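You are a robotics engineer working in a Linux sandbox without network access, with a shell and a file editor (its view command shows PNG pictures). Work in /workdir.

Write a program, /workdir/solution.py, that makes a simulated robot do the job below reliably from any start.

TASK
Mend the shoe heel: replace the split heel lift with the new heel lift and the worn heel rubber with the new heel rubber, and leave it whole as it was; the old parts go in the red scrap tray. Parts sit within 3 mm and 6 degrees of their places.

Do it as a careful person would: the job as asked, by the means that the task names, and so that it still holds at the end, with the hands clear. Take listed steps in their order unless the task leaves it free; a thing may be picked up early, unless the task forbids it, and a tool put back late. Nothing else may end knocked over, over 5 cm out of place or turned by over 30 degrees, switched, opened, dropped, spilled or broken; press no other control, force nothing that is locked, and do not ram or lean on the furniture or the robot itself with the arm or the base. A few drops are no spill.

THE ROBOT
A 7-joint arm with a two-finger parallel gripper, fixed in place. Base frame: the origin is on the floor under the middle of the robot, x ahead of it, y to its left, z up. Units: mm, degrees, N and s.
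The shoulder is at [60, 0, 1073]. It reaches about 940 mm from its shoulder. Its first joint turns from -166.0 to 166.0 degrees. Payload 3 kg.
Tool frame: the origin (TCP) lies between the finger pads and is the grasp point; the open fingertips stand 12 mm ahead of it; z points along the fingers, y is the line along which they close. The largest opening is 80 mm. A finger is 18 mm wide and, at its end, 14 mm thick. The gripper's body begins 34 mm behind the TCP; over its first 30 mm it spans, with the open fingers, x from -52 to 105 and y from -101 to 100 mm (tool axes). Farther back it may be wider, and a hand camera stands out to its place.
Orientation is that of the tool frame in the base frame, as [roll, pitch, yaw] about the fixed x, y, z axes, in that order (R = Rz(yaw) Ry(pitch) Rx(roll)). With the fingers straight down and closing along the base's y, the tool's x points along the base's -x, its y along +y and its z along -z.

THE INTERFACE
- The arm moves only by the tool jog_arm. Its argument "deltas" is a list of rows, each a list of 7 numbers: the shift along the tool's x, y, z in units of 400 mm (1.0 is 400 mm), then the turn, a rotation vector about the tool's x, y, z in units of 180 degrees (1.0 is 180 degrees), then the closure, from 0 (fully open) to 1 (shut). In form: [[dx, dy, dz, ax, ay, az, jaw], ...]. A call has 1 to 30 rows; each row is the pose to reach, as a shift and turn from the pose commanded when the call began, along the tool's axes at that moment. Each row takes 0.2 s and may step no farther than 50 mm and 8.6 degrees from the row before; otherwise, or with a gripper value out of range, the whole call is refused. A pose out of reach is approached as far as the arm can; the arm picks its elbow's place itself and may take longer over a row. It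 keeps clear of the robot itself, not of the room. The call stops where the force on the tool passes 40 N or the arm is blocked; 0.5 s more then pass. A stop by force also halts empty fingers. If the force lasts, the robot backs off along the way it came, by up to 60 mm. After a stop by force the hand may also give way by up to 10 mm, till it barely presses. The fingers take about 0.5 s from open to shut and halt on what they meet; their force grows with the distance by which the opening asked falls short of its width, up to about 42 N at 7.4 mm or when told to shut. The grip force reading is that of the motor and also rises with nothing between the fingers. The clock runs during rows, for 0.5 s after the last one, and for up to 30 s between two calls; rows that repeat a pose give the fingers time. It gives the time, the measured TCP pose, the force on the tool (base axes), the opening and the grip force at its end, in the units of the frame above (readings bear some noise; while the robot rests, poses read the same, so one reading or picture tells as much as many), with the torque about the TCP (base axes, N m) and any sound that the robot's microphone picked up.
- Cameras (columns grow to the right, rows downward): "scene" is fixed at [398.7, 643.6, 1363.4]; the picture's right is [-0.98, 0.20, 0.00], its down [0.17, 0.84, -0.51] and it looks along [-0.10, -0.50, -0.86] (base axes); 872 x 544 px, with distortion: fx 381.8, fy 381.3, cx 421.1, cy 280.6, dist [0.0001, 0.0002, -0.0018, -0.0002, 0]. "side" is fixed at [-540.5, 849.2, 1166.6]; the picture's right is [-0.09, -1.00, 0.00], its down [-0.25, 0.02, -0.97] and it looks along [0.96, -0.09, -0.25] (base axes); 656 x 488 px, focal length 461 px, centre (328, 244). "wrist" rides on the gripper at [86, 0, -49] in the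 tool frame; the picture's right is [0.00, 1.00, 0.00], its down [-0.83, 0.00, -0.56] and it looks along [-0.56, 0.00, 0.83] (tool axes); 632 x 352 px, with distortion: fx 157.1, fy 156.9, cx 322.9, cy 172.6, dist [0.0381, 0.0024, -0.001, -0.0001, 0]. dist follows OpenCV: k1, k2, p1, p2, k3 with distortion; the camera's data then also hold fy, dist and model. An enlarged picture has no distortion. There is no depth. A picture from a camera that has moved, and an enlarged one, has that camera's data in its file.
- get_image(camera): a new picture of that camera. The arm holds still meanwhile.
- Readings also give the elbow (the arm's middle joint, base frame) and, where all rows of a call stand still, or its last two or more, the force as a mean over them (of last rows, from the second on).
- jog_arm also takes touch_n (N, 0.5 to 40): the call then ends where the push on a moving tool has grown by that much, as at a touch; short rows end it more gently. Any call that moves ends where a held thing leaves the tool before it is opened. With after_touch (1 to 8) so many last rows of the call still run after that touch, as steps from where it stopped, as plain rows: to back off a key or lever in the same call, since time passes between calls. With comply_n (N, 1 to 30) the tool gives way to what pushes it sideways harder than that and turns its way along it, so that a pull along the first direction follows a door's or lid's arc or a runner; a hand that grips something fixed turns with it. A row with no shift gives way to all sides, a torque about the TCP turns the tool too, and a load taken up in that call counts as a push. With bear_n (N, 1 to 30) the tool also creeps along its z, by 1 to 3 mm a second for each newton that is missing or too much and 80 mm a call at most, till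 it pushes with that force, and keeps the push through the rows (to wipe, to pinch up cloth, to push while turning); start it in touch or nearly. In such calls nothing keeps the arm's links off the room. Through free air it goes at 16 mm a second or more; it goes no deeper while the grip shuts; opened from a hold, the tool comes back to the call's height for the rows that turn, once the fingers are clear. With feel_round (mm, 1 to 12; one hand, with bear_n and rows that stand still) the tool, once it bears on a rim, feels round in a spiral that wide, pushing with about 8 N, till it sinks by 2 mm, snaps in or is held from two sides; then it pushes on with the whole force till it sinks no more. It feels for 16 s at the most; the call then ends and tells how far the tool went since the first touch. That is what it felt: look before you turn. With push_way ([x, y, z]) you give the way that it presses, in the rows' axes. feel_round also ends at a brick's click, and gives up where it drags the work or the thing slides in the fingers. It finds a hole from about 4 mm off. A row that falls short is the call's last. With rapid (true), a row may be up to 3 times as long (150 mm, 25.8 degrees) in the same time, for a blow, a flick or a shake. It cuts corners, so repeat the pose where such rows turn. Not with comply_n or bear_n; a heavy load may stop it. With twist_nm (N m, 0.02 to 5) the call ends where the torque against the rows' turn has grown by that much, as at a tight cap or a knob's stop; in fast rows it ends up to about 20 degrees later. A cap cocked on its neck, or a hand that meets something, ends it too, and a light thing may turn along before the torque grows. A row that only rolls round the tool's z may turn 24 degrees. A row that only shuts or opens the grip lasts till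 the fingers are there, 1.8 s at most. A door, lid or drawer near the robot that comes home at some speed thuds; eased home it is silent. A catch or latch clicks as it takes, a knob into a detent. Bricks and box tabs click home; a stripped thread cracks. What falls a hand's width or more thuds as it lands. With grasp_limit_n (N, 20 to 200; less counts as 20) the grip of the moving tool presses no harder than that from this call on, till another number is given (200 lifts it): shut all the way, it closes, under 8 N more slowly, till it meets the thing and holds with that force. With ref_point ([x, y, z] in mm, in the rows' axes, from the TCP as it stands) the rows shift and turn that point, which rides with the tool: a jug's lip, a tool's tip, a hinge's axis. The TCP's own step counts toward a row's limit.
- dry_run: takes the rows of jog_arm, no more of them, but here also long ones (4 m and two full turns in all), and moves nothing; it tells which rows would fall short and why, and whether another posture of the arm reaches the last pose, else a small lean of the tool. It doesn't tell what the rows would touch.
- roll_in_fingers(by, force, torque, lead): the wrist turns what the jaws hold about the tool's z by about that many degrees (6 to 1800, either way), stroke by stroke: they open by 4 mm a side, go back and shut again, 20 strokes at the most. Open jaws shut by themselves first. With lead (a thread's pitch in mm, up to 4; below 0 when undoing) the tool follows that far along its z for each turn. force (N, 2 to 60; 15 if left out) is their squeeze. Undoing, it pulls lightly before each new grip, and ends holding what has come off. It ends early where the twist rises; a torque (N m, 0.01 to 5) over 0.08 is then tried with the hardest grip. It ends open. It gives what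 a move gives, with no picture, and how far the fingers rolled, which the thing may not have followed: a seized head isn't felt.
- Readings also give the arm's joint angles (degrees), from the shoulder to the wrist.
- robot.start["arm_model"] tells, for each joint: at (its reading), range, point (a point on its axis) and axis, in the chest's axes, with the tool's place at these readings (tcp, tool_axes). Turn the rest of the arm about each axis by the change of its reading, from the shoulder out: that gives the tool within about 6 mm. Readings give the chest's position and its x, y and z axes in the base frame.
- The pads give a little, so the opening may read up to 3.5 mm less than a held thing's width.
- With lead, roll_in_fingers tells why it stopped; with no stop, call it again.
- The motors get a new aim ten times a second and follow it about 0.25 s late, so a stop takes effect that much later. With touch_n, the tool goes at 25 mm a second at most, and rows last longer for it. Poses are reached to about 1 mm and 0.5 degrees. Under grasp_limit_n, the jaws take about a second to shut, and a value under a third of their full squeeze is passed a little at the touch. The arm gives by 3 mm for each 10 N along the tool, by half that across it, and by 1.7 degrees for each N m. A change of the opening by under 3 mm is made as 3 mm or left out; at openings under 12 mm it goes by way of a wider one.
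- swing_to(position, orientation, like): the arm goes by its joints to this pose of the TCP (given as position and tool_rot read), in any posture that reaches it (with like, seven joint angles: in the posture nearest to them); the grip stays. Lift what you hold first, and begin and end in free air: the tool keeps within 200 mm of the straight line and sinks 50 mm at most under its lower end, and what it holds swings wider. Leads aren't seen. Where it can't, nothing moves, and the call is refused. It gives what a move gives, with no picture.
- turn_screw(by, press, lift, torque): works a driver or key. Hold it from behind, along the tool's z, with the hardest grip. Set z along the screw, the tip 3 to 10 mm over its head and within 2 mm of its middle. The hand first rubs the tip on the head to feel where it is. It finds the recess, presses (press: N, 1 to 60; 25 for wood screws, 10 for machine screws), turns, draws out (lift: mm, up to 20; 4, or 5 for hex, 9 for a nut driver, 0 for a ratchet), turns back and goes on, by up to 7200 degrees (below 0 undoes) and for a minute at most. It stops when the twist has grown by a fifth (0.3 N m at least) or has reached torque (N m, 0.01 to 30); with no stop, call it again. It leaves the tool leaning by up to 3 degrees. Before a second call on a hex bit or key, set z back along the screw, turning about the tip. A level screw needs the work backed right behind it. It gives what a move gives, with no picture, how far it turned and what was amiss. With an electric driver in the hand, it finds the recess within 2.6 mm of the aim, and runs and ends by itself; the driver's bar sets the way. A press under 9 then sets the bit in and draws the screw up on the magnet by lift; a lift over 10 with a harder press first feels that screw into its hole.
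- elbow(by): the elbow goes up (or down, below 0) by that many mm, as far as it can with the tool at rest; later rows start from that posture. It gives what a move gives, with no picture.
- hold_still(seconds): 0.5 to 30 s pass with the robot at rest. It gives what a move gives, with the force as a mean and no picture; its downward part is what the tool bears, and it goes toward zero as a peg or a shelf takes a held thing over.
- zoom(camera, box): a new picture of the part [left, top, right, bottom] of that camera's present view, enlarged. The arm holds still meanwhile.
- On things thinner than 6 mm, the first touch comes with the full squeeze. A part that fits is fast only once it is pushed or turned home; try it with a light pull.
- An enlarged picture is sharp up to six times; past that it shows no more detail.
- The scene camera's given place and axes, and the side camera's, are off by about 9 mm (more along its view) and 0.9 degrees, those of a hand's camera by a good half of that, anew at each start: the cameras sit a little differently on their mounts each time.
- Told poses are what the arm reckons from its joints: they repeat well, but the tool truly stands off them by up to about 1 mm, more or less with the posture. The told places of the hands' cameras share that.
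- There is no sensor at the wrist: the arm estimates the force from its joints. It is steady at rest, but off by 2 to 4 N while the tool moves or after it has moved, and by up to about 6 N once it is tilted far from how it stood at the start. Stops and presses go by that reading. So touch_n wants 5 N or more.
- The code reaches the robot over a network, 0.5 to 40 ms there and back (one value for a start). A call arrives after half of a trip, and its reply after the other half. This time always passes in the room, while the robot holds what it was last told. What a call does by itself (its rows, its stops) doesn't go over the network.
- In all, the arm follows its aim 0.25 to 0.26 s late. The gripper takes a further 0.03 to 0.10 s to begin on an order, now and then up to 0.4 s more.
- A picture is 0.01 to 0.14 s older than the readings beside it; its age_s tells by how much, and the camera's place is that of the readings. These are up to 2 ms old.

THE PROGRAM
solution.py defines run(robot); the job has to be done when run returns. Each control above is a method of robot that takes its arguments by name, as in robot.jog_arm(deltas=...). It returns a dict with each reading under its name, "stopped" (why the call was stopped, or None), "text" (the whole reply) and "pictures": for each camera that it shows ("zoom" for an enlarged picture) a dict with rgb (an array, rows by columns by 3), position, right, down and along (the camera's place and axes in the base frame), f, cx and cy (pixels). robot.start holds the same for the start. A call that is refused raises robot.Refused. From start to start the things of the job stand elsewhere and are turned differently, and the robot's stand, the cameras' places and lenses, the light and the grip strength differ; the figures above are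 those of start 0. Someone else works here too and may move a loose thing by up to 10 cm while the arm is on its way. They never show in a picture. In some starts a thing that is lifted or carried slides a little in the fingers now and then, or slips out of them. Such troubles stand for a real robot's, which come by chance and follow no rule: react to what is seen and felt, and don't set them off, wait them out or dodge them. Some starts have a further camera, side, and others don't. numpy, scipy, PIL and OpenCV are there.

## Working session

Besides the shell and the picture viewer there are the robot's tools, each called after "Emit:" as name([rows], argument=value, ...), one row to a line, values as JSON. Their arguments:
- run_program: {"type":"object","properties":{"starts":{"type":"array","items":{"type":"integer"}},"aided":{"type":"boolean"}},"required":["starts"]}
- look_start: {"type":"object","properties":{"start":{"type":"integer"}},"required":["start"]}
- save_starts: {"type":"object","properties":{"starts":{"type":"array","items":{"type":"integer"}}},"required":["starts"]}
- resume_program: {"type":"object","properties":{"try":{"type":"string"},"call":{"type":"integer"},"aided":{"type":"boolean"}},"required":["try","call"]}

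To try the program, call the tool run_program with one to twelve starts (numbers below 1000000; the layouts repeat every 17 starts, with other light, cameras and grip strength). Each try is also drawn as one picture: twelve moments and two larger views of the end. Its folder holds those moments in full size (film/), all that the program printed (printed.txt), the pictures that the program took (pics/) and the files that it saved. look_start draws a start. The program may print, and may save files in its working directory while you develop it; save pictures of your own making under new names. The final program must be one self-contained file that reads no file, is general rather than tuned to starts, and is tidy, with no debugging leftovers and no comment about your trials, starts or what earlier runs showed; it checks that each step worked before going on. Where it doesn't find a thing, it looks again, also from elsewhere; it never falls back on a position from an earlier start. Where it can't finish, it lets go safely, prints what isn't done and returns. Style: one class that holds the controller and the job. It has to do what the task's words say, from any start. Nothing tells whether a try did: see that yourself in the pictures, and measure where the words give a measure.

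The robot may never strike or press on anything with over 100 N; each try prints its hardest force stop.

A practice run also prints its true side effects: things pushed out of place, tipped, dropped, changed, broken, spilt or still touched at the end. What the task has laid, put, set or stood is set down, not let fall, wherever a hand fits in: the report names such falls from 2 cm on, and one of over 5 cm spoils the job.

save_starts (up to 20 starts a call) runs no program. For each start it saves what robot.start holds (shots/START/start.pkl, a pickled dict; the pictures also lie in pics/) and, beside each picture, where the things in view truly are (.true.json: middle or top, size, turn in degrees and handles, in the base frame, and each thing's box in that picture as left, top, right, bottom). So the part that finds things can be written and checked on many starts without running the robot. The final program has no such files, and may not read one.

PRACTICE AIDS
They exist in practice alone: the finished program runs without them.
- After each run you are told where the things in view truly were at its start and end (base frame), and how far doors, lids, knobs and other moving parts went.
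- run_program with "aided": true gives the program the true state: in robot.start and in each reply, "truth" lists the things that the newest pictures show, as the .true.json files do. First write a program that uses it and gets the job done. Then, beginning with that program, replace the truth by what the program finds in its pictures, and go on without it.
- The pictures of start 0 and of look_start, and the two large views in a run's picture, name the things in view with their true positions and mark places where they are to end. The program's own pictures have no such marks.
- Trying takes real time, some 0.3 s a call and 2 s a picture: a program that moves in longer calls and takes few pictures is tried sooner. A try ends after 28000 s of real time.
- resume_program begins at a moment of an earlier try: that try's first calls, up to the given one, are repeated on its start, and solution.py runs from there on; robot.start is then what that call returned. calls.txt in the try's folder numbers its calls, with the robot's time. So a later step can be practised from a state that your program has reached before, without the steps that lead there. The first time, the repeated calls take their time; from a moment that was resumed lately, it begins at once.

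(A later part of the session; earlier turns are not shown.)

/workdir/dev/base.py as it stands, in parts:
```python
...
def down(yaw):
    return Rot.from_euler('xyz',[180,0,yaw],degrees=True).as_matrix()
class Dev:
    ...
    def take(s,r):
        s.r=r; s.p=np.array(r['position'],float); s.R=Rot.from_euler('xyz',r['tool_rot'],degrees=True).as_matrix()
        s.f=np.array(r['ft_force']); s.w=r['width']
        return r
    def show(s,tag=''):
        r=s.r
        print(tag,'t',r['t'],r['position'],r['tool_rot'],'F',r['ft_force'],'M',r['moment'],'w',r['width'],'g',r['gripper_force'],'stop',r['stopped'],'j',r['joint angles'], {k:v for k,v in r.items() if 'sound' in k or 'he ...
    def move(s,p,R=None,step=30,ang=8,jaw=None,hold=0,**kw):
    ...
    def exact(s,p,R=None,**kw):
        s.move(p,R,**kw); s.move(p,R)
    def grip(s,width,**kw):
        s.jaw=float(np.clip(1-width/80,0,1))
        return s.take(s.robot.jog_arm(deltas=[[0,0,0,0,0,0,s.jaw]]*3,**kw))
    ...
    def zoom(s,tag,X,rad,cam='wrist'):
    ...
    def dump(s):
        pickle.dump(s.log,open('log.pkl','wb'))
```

View /workdir/v/b.png

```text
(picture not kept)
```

```bash
cd /workdir; ls . dev runs v; python3 - <<'EOF'
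import pickle,numpy as np
np.set_printoptions(precision=4,suppress=True)
from scipy.spatial.transform import Rotation as Rot
log=pickle.load(open('runs/003_start10/log.pkl','rb'))
for i in [0,2,3,5,6,7,8,12,14,44]:
    e=log[i];p=e['pic'];R=e['R']
    print(i,R.T@(p['position']-e['p']),R.T@p['right'],R.T@p['down'],R.T@p['along'],p['f'],p['cx'],p['cy'],p.get('fy'))
for s in range(17):
    d=pickle.load(open(f'shots/{s}/start.pkl','rb'));p=d['pictures']['wrist'];R=Rot.from_euler('xyz',d['tool_rot'],degrees=True).as_matrix()
    print(s,R.T@(p['position']-d['position']),R.T@p['along'],p['f'],p['fy'],p['cx'],p['cy'],p['dist'],d['joint angles'])
EOF
```

```text
.:
dev
pics
runs
shots
solution.py
start0
v

dev:
base.py
e1.py
sheet.py

runs:
002_start9
003_start10

v:
a.png
b.png
0 [ 87.1955  -1.633  -48.8508] [-0.0004  1.0001 -0.0001] [-0.8273 -0.0004 -0.5618] [-0.5618 -0.0001  0.8272] 157.1 322.9 172.6 156.9
2 [ 87.125   -1.5621 -48.8508] [-0.0012  1.0001 -0.0001] [-0.8273 -0.001  -0.5618] [-0.5619 -0.0006  0.8272] 758.6 313.0 281.4 None
3 [ 86.9911  -1.7575 -48.3482] [ 0.0002  1.     -0.0004] [-0.8272 -0.     -0.562 ] [-0.562   0.0005  0.8271] 650.6 311.4 85.3 None
5 [ 86.6188  -1.9178 -48.4449] [0.0013 1.     0.0012] [-0.8271  0.0017 -0.5621] [-0.5621 -0.0002  0.8271] 650.6 313.5 89.4 None
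6 [ 86.6884  -1.7923 -48.8969] [0.0006 1.     0.0019] [-0.8264  0.0015 -0.5631] [-0.5631 -0.0013  0.8264] 643.5 311.4 84.3 None
7 [ 86.7093  -1.7153 -48.4943] [0.0005 1.     0.0002] [-0.8264  0.0005 -0.563 ] [-0.563   0.0001  0.8264] 642.9 307.3 88.4 None
8 [ 87.0484  -1.6476 -48.8565] [ 0.0001  1.     -0.0014] [-0.8269 -0.0006 -0.5624] [-0.5624  0.0012  0.8269] 642.9 311.4 88.4 None
12 [ 86.6889  -1.5093 -48.7974] [-0.0001  1.      0.0001] [-0.8277 -0.0001 -0.5612] [-0.5611 -0.0001  0.8277] 444.2 310.0 -9.6 None
14 [ 86.8867  -1.5098 -48.8492] [-0.0001  1.      0.0011] [-0.8274  0.0004 -0.5617] [-0.5618 -0.0009  0.8273] 440.0 310.1 4.3 None
44 [ 87.1266  -1.7736 -48.6586] [ 0.0005  1.     -0.0001] [-0.8274  0.0002 -0.5617] [-0.5617  0.0003  0.8274] 643.5 307.2 92.3 None
0 [ 86.8032  -1.8333 -48.5969] [-0.5623 -0.      0.8269] 157.1 156.9 322.9 172.6 [ 0.0381  0.0024 -0.001  -0.0001  0.    ] [73.2, -31.2, 0.5, 148.6, 0.3, 62.7, 73.4]
1 [ 87.2  -1.7 -48.5] [-0.5615 -0.0001  0.8275] 157.1 156.9 322.9 172.6 [ 0.0381  0.0024 -0.001  -0.0001  0.    ] [68.5, -23.5, 1.3, 145.2, 0.6, 58.3, 69.3]
2 [ 86.9  -1.6 -48.6] [-0.5618 -0.0002  0.8273] 157.1 156.9 322.9 172.6 [ 0.0381  0.0024 -0.001  -0.0001  0.    ] [56.6, -4.8, 0.1, 120.9, 0.0, 63.9, 56.8]
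3 [ 86.7  -1.5 -48.6] [-0.561  -0.      0.8279] 157.1 156.9 322.9 172.6 [ 0.0381  0.0024 -0.001  -0.0001  0.    ] [24.8, -12.6, 0.5, 124.4, 0.1, 68.3, 25.3]
4 [ 86.9819  -1.8517 -48.6483] [-0.562  -0.0011  0.8271] 157.1 156.9 322.9 172.6 [ 0.0381  0.0024 -0.001  -0.0001  0.    ] [63.7, -24.6, 35.6, 132.3, 15.2, 68.8, 91.4]
5 [ 86.9818  -1.8517 -48.5483] [-0.5621  0.0007  0.8271] 157.1 156.9 322.9 172.6 [ 0.0381  0.0024 -0.001  -0.0001  0.    ] [62.8, -20.2, 36.7, 127.6, 12.9, 69.3, 93.3]
6 [ 86.8825  -1.6515 -48.7484] [-0.5619 -0.0006  0.8272] 157.1 156.9 322.9 172.6 [ 0.0381  0.0024 -0.001  -0.0001  0.    ] [39.0, -16.7, 0.0, 142.1, 0.1, 54.7, 39.1]
7 [ 87.1849  -1.4153 -48.5505] [-0.563  -0.0021  0.8264] 157.1 156.9 322.9 172.6 [ 0.0381  0.0024 -0.001  -0.0001  0.    ] [55.2, -19.2, 0.9, 131.3, 0.5, 67.8, 55.9]
8 [ 86.9825  -1.5364 -48.5457] [-0.5624  0.0004  0.8268] 157.1 156.9 322.9 172.6 [ 0.0381  0.0024 -0.001  -0.0001  0.    ] [59.6, -10.2, 0.1, 128.7, 0.1, 61.7, 59.8]
9 [ 86.9852  -1.5    -48.7483] [-0.5632 -0.0008  0.8263] 157.1 156.9 322.9 172.6 [ 0.0381  0.0024 -0.001  -0.0001  0.    ] [38.1, -16.5, 1.1, 139.8, 0.4, 56.8, 39.0]
10 [ 87.3  -1.7 -48.9] [-0.5625 -0.0003  0.8268] 157.1 156.9 322.9 172.6 [ 0.0381  0.0024 -0.001  -0.0001  0.    ] [23.0, -28.5, 2.0, 149.5, 1.1, 59.0, 24.2]
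11 [ 86.7     -1.585  -48.6973] [-0.5616 -0.0002  0.8274] 157.1 156.9 322.9 172.6 [ 0.0381  0.0024 -0.001  -0.0001  0.    ] [40.6, -29.6, 1.9, 138.5, 0.9, 71.1, 41.9]
12 [ 86.9  -1.9 -48.6] [-0.5622 -0.0013  0.8271] 157.1 156.9 322.9 172.6 [ 0.0381  0.0024 -0.001  -0.0001  0.    ] [67.7, -21.1, 35.2, 130.9, 13.0, 67.1, 96.0]
13 [ 86.8  -1.7 -48.5] [-0.5623 -0.0012  0.8269] 157.1 156.9 322.9 172.6 [ 0.0381  0.0024 -0.001  -0.0001  0.    ] [51.5, -13.1, 0.0, 128.5, 0.0, 64.6, 51.6]
14 [ 86.9  -1.8 -48.6] [-0.5619  0.0002  0.8272] 157.1 156.9 322.9 172.6 [ 0.0381  0.0024 -0.001  -0.0001  0.    ] [41.1, -10.9, 0.4, 130.1, 0.1, 60.8, 41.5]
15 [ 86.9  -1.6 -48.7] [-0.5632  0.0016  0.8264] 157.1 156.9 322.9 172.6 [ 0.0381  0.0024 -0.001  -0.0001  0.    ] [77.4, -27.6, 0.2, 148.5, 0.1, 59.1, 77.6]
16 [ 86.8  -1.6 -48.7] [-0.5628 -0.0005  0.8267] 157.1 156.9 322.9 172.6 [ 0.0381  0.0024 -0.001  -0.0001  0.    ] [41.2, -19.7, 0.3, 136.8, 0.1, 62.8, 41.4]
```

```bash
cd /workdir; python3 -c "
import cv2,numpy as np,pickle
ims=[]
for s in range(16):
    d=pickle.load(open(f'shots/{s}/start.pkl','rb'))
    im=d['pictures']['wrist']['rgb'][:,:,::-1].copy()
    im=cv2.resize(im,(474,264),interpolation=cv2.INTER_AREA)
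    cv2.putText(im,str(s),(5,25),0,0.8,(0,255,255),2)
    ims.append(im)
cv2.imwrite('v/a.png',np.vstack([np.hstack(ims[i:i+4]) for i in (0,4,8,12)]))
"
```

```text
(no output)
```

View /workdir/v/a.png

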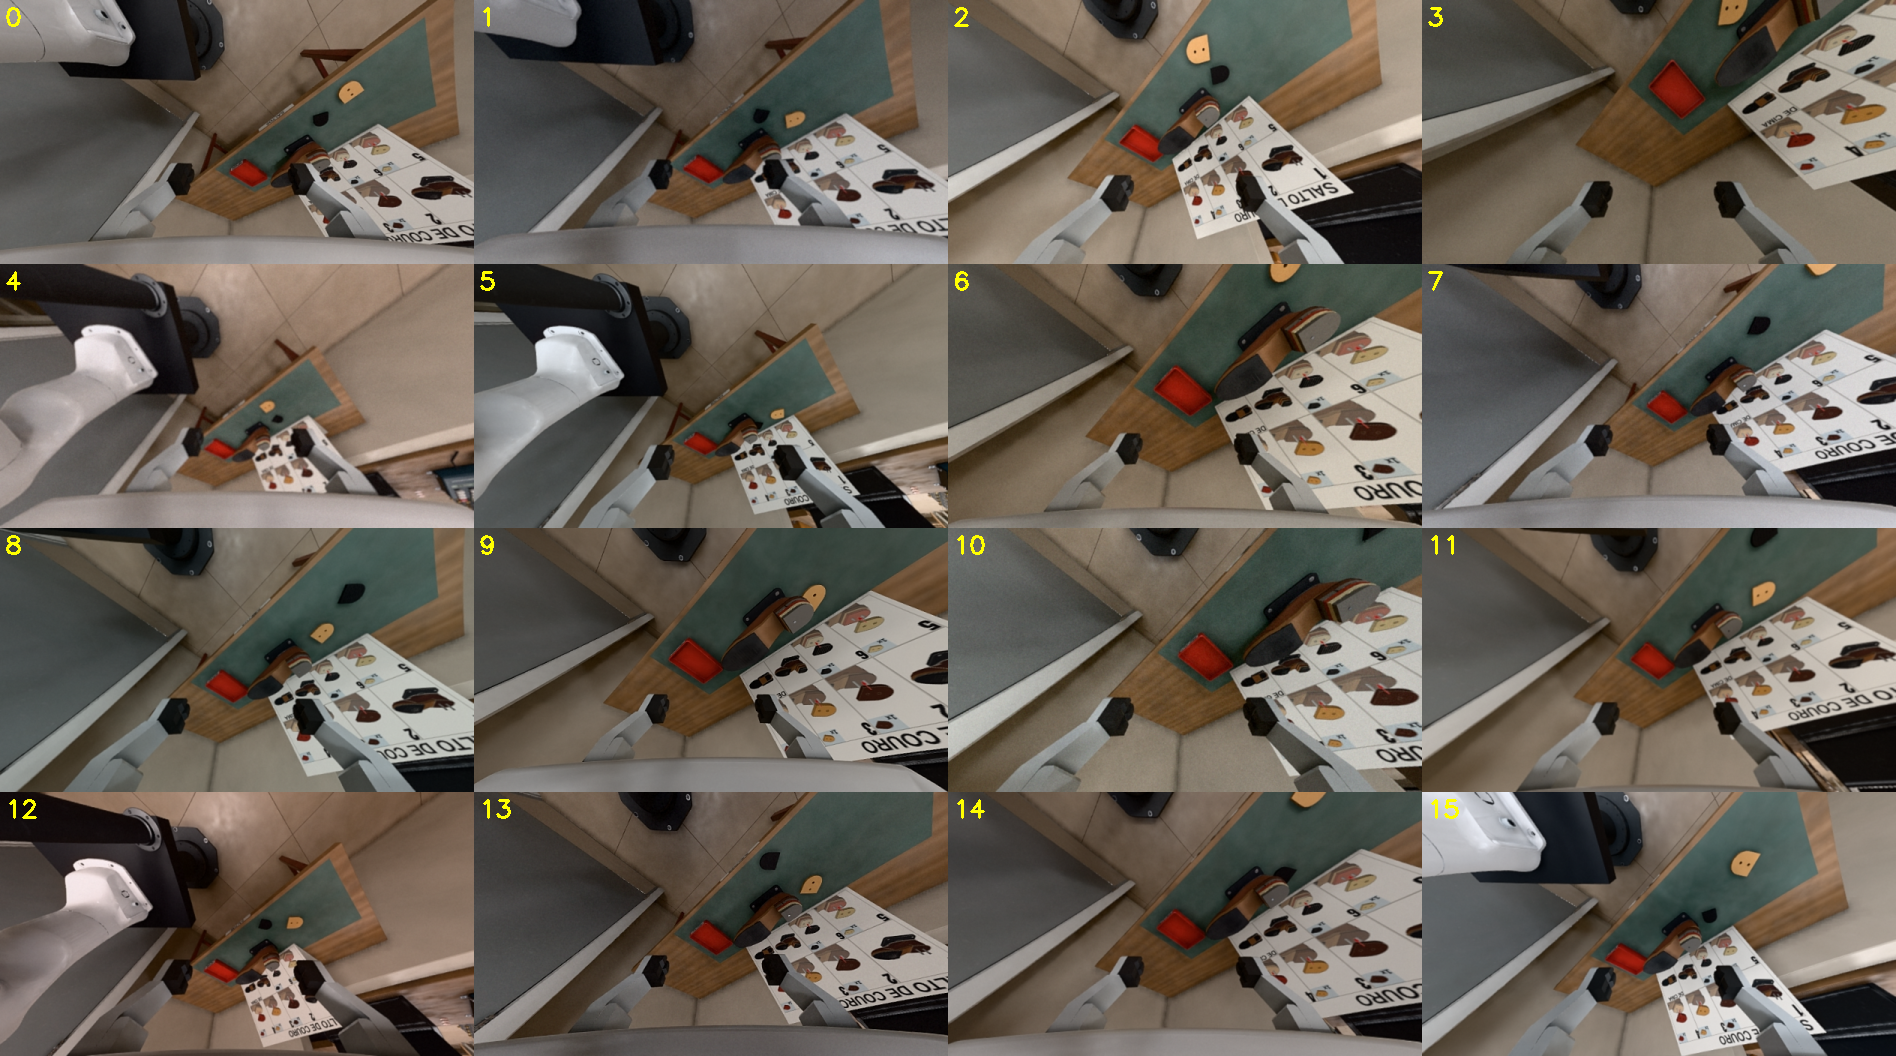

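```bash
cd /workdir; cat > dev/vis0.py <<'EOF'
import numpy as np, cv2, pickle
from scipy.spatial.transform import Rotation as Rot
from scipy.optimize import least_squares
np.set_printoptions(precision=3,suppress=True,linewidth=160)
def pose(p,R=np.eye(3)):
    T=np.eye(4);T[:3,:3]=R;T[:3,3]=p;return T
def vec(x): return pose(x[:3],Rot.from_rotvec(x[3:6],degrees=True).as_matrix())
def flat(x,y,z,yaw): return vec(np.array([x,y,z,0,0,yaw],float))
def app(T,P): return P@T[:3,:3].T+T[:3,3]
inv=np.linalg.inv
def campose(p):
    R=np.array([p['right'],p['down'],p['along']]).T
    return pose(p['position'],Rot.from_matrix(R).as_matrix())
NOM=pose([86.9,-1.68,-48.63],Rot.from_matrix(np.array([[0,1,0],[-.8271,0,-.5621],[-.5621,0,.8271]]).T).as_matrix())
def proj(pic,Pc): return np.stack([pic['cx']+pic['f']*Pc[...,0]/Pc[...,2],pic['cy']+pic['f']*Pc[...,1]/Pc[...,2]],-1)
def ortho(pic,cam,frame,half,res):
    g=np.arange(-half,half+1e-6,res);X,Y=np.meshgrid(g,-g)
    uv=proj(pic,app(inv(cam)@frame,np.stack([X,Y,0*X],-1))).astype(np.float32)
    return cv2.remap(pic['rgb'],uv[...,0],uv[...,1],cv2.INTER_CUBIC)
def edges(pic,uv,n,reach,floor=2.0):
    im=pic.setdefault('g',cv2.GaussianBlur(pic['rgb'].astype(np.float32),(0,0),0.8))
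    s=np.arange(-reach-1,reach+1.01,0.5);t=np.stack([-n[:,1],n[:,0]],1)
    pr=0
    for k in (-3,-1.5,0,1.5,3):
        q=(uv[:,None]+s[None,:,None]*n[:,None]+k*t[:,None]).astype(np.float32)
        pr=pr+cv2.remap(im,q[...,0],q[...,1],cv2.INTER_LINEAR,borderMode=cv2.BORDER_REPLICATE)/5
    g=np.linalg.norm(pr[:,2:]-pr[:,:-2],axis=2);s=s[1:-1]
    pk=(g[:,1:-1]>=g[:,:-2])&(g[:,1:-1]>g[:,2:])
    sc=pk*np.sqrt(g[:,1:-1])*np.exp(-.5*(s[1:-1]/(reach*.7))**2)
    j=sc.argmax(1)+1;i=np.arange(len(j));a,b,c=g[i,j-1],g[i,j],g[i,j+1]
    off=s[j]+.25*(a-c)/np.minimum(a-2*b+c,-1e-6)
    H,W=im.shape[:2]
    ok=(b>floor)&(sc.max(1)>0)&(uv[:,0]>4)&(uv[:,0]<W-5)&(uv[:,1]>4)&(uv[:,1]<H-5)
    return uv+off[:,None]*n,ok
def outline(front,back,w,ax,N=12,k=3):
    a=np.linspace(np.pi/2,3*np.pi/2,N+1)
    V=np.vstack([[front,-w],[front,w],np.c_[-back+ax+ax*np.cos(a),w*np.sin(a)]])
    cnt=[24,14]+[k]*N+[14];P=[];T=[]
    for i,m in enumerate(cnt):
        A,B=V[i],V[(i+1)%len(V)];f=(np.arange(m)+.5)/m
        P.append(A+f[:,None]*(B-A));T.append(np.tile((B-A)/np.linalg.norm(B-A),(m,1)))
    P=np.vstack(P);T=np.vstack(T)
    return np.c_[P,0*P[:,0]],np.c_[T,0*P[:,0]]
def normals(pic,M,P,T):
    uv=proj(pic,app(M,P));d=proj(pic,app(M,P+.1*T))-uv;d/=np.linalg.norm(d,axis=1,keepdims=True)
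    return uv,np.stack([d[:,1],-d[:,0]],1)
EOF
cat > dev/cal1.py <<'EOF'
from vis0 import *
log=pickle.load(open('../runs/003_start10/log.pkl','rb'))
idx=[2,3,5,6,7,8,9,10,11]
x0=np.array([0,0,0,0,0,0, 379,460,857,-45, 52,23.5,23.5],float)
def model(x,e,src):
    tool=pose(e['p'],e['R']) if src==0 else campose(e['pic'])@inv(NOM)
    cam=tool@vec(x[:6])@NOM
    return inv(cam)@flat(*x[6:10]),outline(x[10]/2,x[10]/2,x[11],x[12])
for src in (0,1):
  x=x0.copy()
  for reach in (25,20,14,10,6,4,3,2):
    obs=[]
    for i in idx:
        e=log[i];M,(P,T)=model(x,e,src);uv,n=normals(e['pic'],M,P,T);q,ok=edges(e['pic'],uv,n,reach,floor=6 if reach>6 else 3);obs.append((e,q,n,ok))
    def res(x):
        r=[]
        for e,q,n,ok in obs:
            M,(P,T)=model(x,e,src);r.append(((proj(e['pic'],app(M,P))-q)*n).sum(1)[ok])
        return np.r_[np.concatenate(r),(x[:6])/[5,5,5,1,1,1],(x[8]-857)*30,(x[10:]-x0[10:])*(30 if reach>6 else 0.1)]
    s=least_squares(res,x,loss='cauchy',f_scale=max(reach/4,.7));x=s.x
    print(src,reach,x,np.median(abs(s.fun)))
ims=[]
for i in idx:
    e=log[i];M,(P,T)=model(x,e,1);im=e['pic']['rgb'][:,:,::-1].copy()
    for u in proj(e['pic'],app(M,P)): cv2.circle(im,(int(u[0]*16),int(u[1]*16)),16,(0,255,0),-1,cv2.LINE_AA,4)
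    ims.append(im)
cv2.imwrite('../v/a.png',np.vstack([np.hstack(ims[i:i+3]) for i in (0,3,6)]))
np.save('x1.npy',x)
EOF
cd dev; python3 cal1.py
```

```text
0 25 [ -1.553   0.285  -0.752  -0.906  -2.029   1.046 379.914 458.955 856.998 -46.134  54.906  24.589  23.492] 3.4963000471000547
0 20 [ -8.963   2.739   4.612  -0.076  -1.06    0.364 379.243 458.423 856.999 -44.908  51.999  24.045  23.481] 1.429025431947769
0 14 [-11.324   3.117   6.603   0.08   -0.422   0.11  379.194 458.478 856.999 -44.447  50.461  23.724  23.455] 1.2784105158915442
0 10 [-11.192   3.146   6.588   0.06   -0.425   0.105 379.271 458.351 856.999 -44.5    50.314  23.735  23.468] 1.132711132816804
0 6 [-11.307   3.151   6.799   0.073  -0.386   0.116 379.399 458.229 856.999 -44.616  49.948  23.652  22.295] 0.9055309559926571
0 4 [-11.4     3.149   6.938   0.088  -0.385   0.135 379.41  458.242 857.    -44.765  49.895  23.596  21.783] 0.7421500818006548
0 3 [-11.401   3.145   6.972   0.118  -0.394   0.151 379.443 458.254 857.    -44.87   49.873  23.586  21.526] 0.6522335615491777
0 2 [-11.385   3.144   6.962   0.126  -0.402   0.19  379.449 458.253 857.    -44.95   49.871  23.588  21.357] 0.5575277863284563
1 25 [  2.522  -0.238  -5.22   -1.361  -1.594   1.292 379.92  458.803 856.997 -47.22   57.361  25.782  23.492] 3.716403746138745
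1 20 [ -6.873   2.568   2.694  -0.271  -1.362   0.422 379.34  458.182 857.001 -45.225  53.388  24.473  23.469] 1.7204281773433583
1 14 [-10.288   3.05    5.822   0.044  -0.625   0.158 379.444 458.219 857.    -44.539  50.985  23.856  23.48 ] 1.317840349094824
1 10 [-11.085   3.07    6.728   0.06   -0.377   0.127 379.557 458.121 857.    -44.564  50.271  23.647  23.47 ] 1.1271028076065082
1 6 [-11.472   3.144   7.22    0.161  -0.29    0.069 379.648 458.06  857.    -44.629  49.866  23.477  22.319] 0.8392692909770092
1 4 [-11.72    3.193   7.514   0.236  -0.25    0.044 379.633 458.11  857.    -44.686  49.823  23.375  21.841] 0.634447243512082
1 3 [-11.719   3.228   7.53    0.279  -0.255  -0.005 379.674 458.137 857.    -44.694  49.82   23.386  21.765] 0.4961287021746373
1 2 [-11.68    3.24    7.495   0.302  -0.273   0.018 379.702 458.143 857.    -44.745  49.822  23.399  21.521] 0.4338312006207159
```

View /workdir/v/a.png

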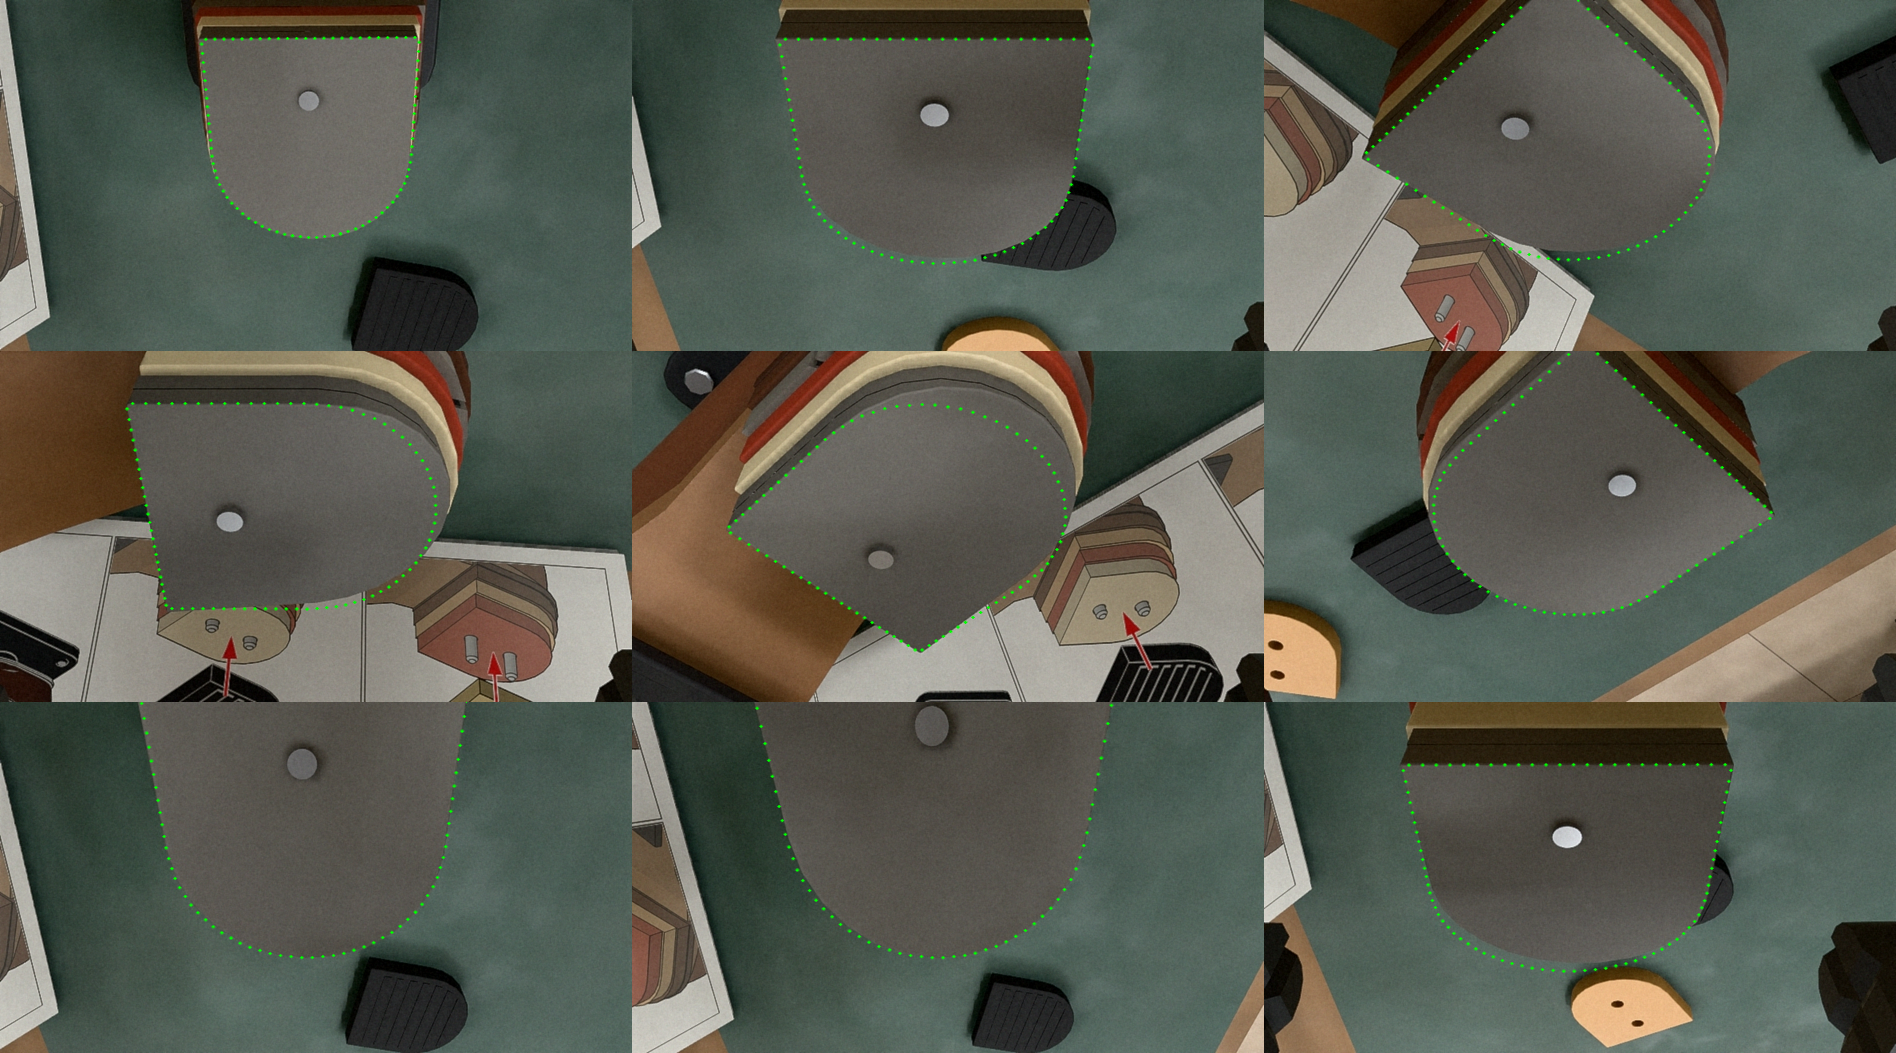

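```bash
cd /workdir/dev; cat > cal2.py <<'EOF'
from vis0 import *
log=pickle.load(open('../runs/003_start10/log.pkl','rb'))
P0=dict(mx=-11.6,my=3.2,mz=7.4,ma=.25,mb=-.3,mc=0.,hx=377.5,hy=460.3,hyaw=-45.,
  wf=28.,wb=24.,ww=23.5,wax=23.5,wz=857.,wx0=5.,ws=.15,wsy=0.,wq=0.,
  sf=28.5,sb=26.5,sw=25,sax=25,sz=848.,
  rf=28.5,rb=28.5,rw=26.5,rax=26.5,rz=840.,
  pf=28.5,pb=31.5,pw=28,pax=28,pz=832.,
  bf=28.5,bb=33.5,bw=29.5,bax=29.5,bz=824.,
  pin=10.,pr=3.,ptop=853.,pr2=1.7,pch=1.5)
names=list(P0);x0=np.array([P0[k] for k in names])
views={'w':[2,3,5,6,7,8,9,10,11,12],'s':[15,19,20],'r':[23,27,28],'p':[31,35,36],'b':[39,43,44,45,46,47]}
def circ(x,z,r,n=24):
    a=np.arange(n)*2*np.pi/n
    return np.c_[x+r*np.cos(a),r*np.sin(a),z+0*a],np.c_[-np.sin(a),np.cos(a),0*a]
def model(x,e,k,pins=True):
    d=dict(zip(names,x))
    tool=campose(e['pic'])@inv(NOM)
    M=inv(tool@vec(x[:6])@NOM)@flat(d['hx'],d['hy'],0,d['hyaw'])
    P,T=outline(d[k+'f'],d[k+'b'],d[k+'w'],d[k+'ax']);P[:,2]=d[k+'z']
    if k=='w':
        m=np.maximum(0,d['wx0']-P[:,0]+d['wsy']*P[:,1]);P[:,2]-=d['ws']*m+d['wq']*m*m/100
    elif pins:
        L=[(P,T)]
        eye=inv(M)[:3,3]
        for px in (d['pin'],-d['pin']):
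            L.append(circ(px,d['ptop'],d['pr2']));L.append(circ(px,d['ptop']-d['pch'],d['pr']))
            if k!='s':
              a=np.arctan2(eye[1],eye[0]-px)
              for sg in(1,-1):
                z=np.linspace(d[k+'z']+1,d['ptop']-3,8)
                L.append((np.c_[px+d['pr']*np.cos(a+sg*np.pi/2)+0*z,d['pr']*np.sin(a+sg*np.pi/2)+0*z,z],np.tile([0,0,1.],(8,1))))
        P=np.vstack([l[0] for l in L]);T=np.vstack([l[1] for l in L])
    return M,P,T
x=x0.copy()
allv=[(log[i],k) for k in views for i in views[k]]
for it,reach in enumerate((12,10,8,6,6,5,4,3,3,2,2)):
    obs=[];pins=it>2
    for e,k in allv:
        M,P,T=model(x,e,k,pins);uv,n=normals(e['pic'],M,P,T);q,ok=edges(e['pic'],uv,n,reach,floor=4 if reach>6 else 2.5);obs.append((e,k,q,n,ok))
    sig=np.array([{'bz':.01,'wz':.01,'sz':.01,'rz':.01,'pz':.01,'ws':.3,'wsy':.3,'wq':.3}.get(k,3) for k in names])
    if reach<=3:
        for k in('wz','sz','rz','pz'): sig[names.index(k)]=1
    def res(x):
        r=[]
        for e,k,q,n,ok in obs:
            M,P,T=model(x,e,k,pins);r.append(((proj(e['pic'],app(M,P))-q)*n).sum(1)[ok])
        f=max(reach/4,.7);r=np.concatenate(r)
        return np.r_[np.sign(r)*f*np.sqrt(np.log1p((r/f)**2)),(x-x0)/sig]
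    s=least_squares(res,x,max_nfev=8,x_scale=1.,diff_step=None);x=s.x
    print(reach,np.median(abs(s.fun)))
print({k:round(float(v),2) for k,v in zip(names,x)})
ims=[]
for i,k in [(5,'w'),(6,'w'),(7,'w'),(19,'s'),(27,'r'),(35,'p'),(43,'b'),(45,'b'),(47,'b')]:
    e=log[i];M,P,T=model(x,e,k);im=e['pic']['rgb'][:,:,::-1].copy()
    for u in proj(e['pic'],app(M,P)): cv2.circle(im,(int(u[0]*16),int(u[1]*16)),10,(0,255,0),-1,cv2.LINE_AA,4)
    ims.append(im)
cv2.imwrite('../v/a.png',np.vstack([np.hstack(ims[i:i+3]) for i in (0,3,6)]))
pickle.dump(dict(zip(names,x)),open('x2.pkl','wb'))
EOF
time python3 cal2.py
```

```text
12 0.5633488687100074
10 0.5432194694687987
8 0.5222811214495413
6 0.6070911697551922
6 0.5671301739625845
5 0.5305652218580676
4 0.4990878084321641
3 0.4018765726601323
3 0.39774318719906987
2 0.3663604195457327
2 0.3688481803489957
{'mx': -12.83, 'my': 3.01, 'mz': 8.22, 'ma': 0.16, 'mb': -0.14, 'mc': 0.25, 'hx': 378.09, 'hy': 460.21, 'hyaw': -45.14, 'wf': 27.08, 'wb': 25.1, 'ww': 23.29, 'wax': 23.11, 'wz': 857.56, 'wx0': 10.78, 'ws': 0.1, 'wsy': 0.52, 'wq': 0.02, 'sf': 27.04, 'sb': 27.28, 'sw': 24.84, 'sax': 24.67, 'sz': 848.01, 'rf': 26.93, 'rb': 30.06, 'rw': 26.47, 'rax': 26.4, 'rz': 839.45, 'pf': 27.33, 'pb': 31.97, 'pw': 27.91, 'pax': 27.81, 'pz': 832.3, 'bf': 27.07, 'bb': 34.48, 'bw': 29.33, 'bax': 29.45, 'bz': 824.0, 'pin': 9.77, 'pr': 3.01, 'ptop': 852.71, 'pr2': 1.76, 'pch': 1.18}
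real	0m52.970s
user	1m0.224s
sys	0m0.456s
```

View /workdir/v/a.png

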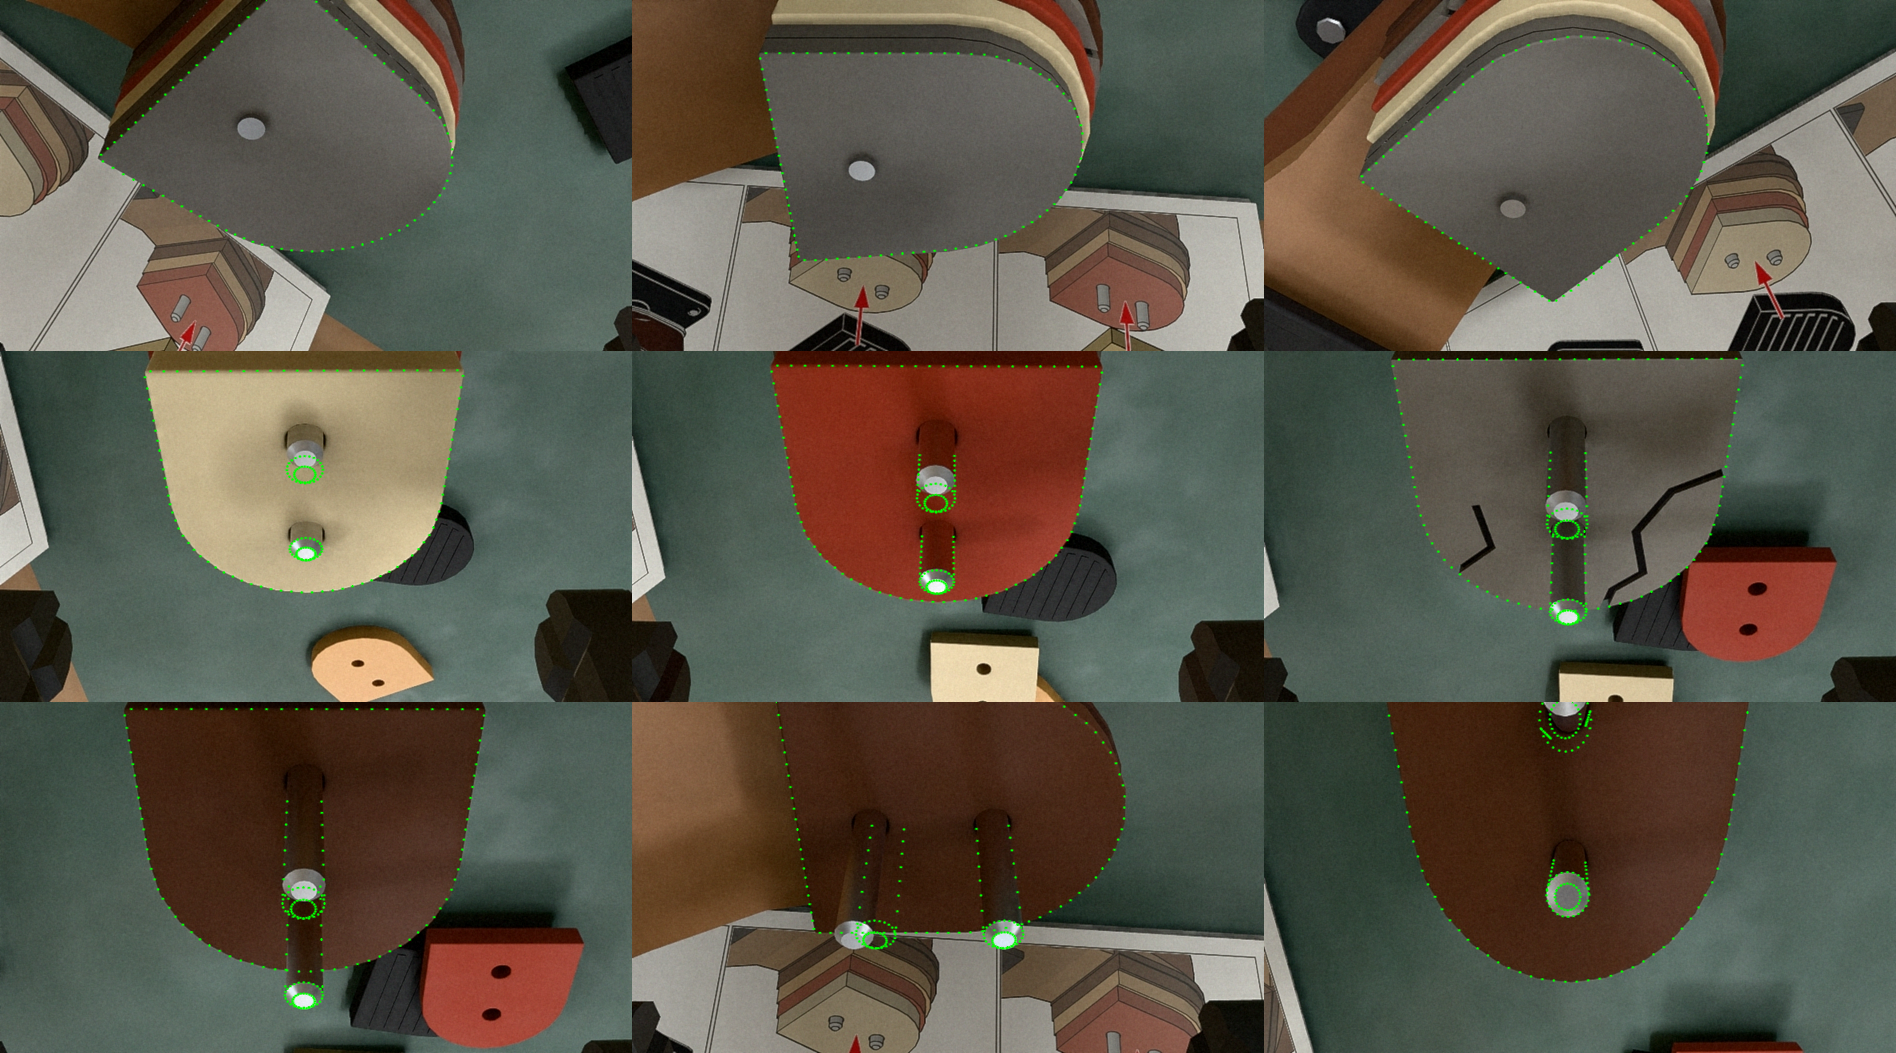

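```bash
cd /workdir/dev; python3 - <<'EOF'
s=open('cal2.py').read()
a=s.index('P0=dict');b=s.index('names=list')
s=s[:a]+"""P0=dict(mx=-12.8,my=3.0,mz=8.2,ma=.16,mb=-.14,mc=0.2,hx=379.6,hy=458.7,hyaw=-45.,
  wf=25.,wb=27.,ww=23.5,wax=23.5,wz=857.5,wx0=8.6,ws=.1,wsy=0.5,wq=0.,
  sf=25,sb=29.5,sw=25,sax=25,sz=848.,
  rf=25,rb=32,rw=26.5,rax=26.5,rz=840.,
  pf=25,pb=34.5,pw=28,pax=28,pz=832.,
  bf=25,bb=37,bw=29.5,bax=29.5,bz=824.,
  pin=12.,pr=3.,ptop=852.7,pr2=1.7,pch=1.3)
"""+s[b:]
s=s.replace('(12,10,8,6,6,5,4,3,3,2,2)','(5,4,3,3,2,2)').replace('it>2','True')
open('cal2.py','w').write(s)
EOF
python3 cal2.py
cd /workdir; cat > dev/e2.py <<'EOF'
def run(robot):
    s=Dev(robot)
    try: job(s)
    finally: s.dump()
def job(s):
    H=np.array(s.T['worn heel rubber']['centre']); u=np.array([1,-1,0])/2**.5; v=np.array([1,1,0])/2**.5; Z=np.array([0,0,1.])
    R=down(315)
    s.move([H[0],H[1],1020],down(250))
    s.move([H[0],H[1],900],R); s.show('A')
    def rel(tag,rows,**kw):
        s.take(s.robot.jog_arm(deltas=[[a/400,b/400,c/400,0,0,0,s.jaw] for a,b,c in rows],**kw)); s.show(tag)
    for k in range(4): rel('still',[(0,0,0)]*2)
    for k in range(6): rel('x+.3',[(.3,0,0)])
    for k in range(6): rel('x-.3',[(-.3,0,0)])
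    for k in range(4):
        rel('down10',[(0,0,2*i) for i in range(1,6)]); rel('up10',[(0,0,-2*i) for i in range(1,6)])
    for k in range(3):
        rel('down10 hold',[(0,0,2*i) for i in range(1,6)]+[(0,0,10)]*5); rel('up10 hold',[(0,0,-2*i) for i in range(1,6)]+[(0,0,-10)]*5)
    for k in range(8): rel('down1',[(0,0,1)])
    s.grip(0)
    c=H+u*18
    for step,tn in [(1,6),(2,6),(3,6),(3,6),(5,6),(2,10),(1,10),(2,10),(1,30)]:
        s.exact([c[0],c[1],882],R)
        s.move([c[0],c[1],882-(20 if tn<30 else 28)],R,step=step,touch_n=tn); s.show('touch %s %s'%(step,tn))
    s.exact([c[0],c[1],871],R)
    rel('bear10',[(0,0,0)]*8,bear_n=10)
    rel('bear30',[(0,0,0)]*10,bear_n=30); print(s.r['text'])
    s.exact([c[0],c[1],873],R)
    for k in range(9): rel('push1',[(0,0,1)]*3)
    s.move([H[0],H[1],900],R)
    s.grip(80)
    for yaw in (315,225,180):
        s.move([H[0]-100,H[1]+20,930],down(yaw))
        s.zoom('hand%d'%yaw,s.p+Z*100,190,'side'); s.zoom('hand%d'%yaw,s.p+Z*100,190,'scene')
EOF
cat dev/base.py dev/e2.py > solution.py
```

```text
5 0.46259062023361047
4 0.4295216736041385
3 0.3787995663907916
3 0.37600372189613834
2 0.36335686941310896
2 0.36133324399347294
{'mx': -12.82, 'my': 2.97, 'mz': 8.19, 'ma': 0.14, 'mb': -0.15, 'mc': 0.25, 'hx': 379.33, 'hy': 458.98, 'hyaw': -45.13, 'wf': 25.32, 'wb': 26.84, 'ww': 23.3, 'wax': 23.1, 'wz': 857.57, 'wx0': 9.78, 'ws': 0.1, 'wsy': 0.52, 'wq': 0.03, 'sf': 25.32, 'sb': 28.99, 'sw': 24.83, 'sax': 24.66, 'sz': 848.06, 'rf': 25.19, 'rb': 31.82, 'rw': 26.47, 'rax': 26.41, 'rz': 839.46, 'pf': 25.59, 'pb': 33.74, 'pw': 27.91, 'pax': 27.83, 'pz': 832.31, 'bf': 25.33, 'bb': 36.26, 'bw': 29.33, 'bax': 29.5, 'bz': 824.0, 'pin': 11.49, 'pr': 2.99, 'ptop': 852.78, 'pr2': 1.76, 'pch': 1.23}
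```

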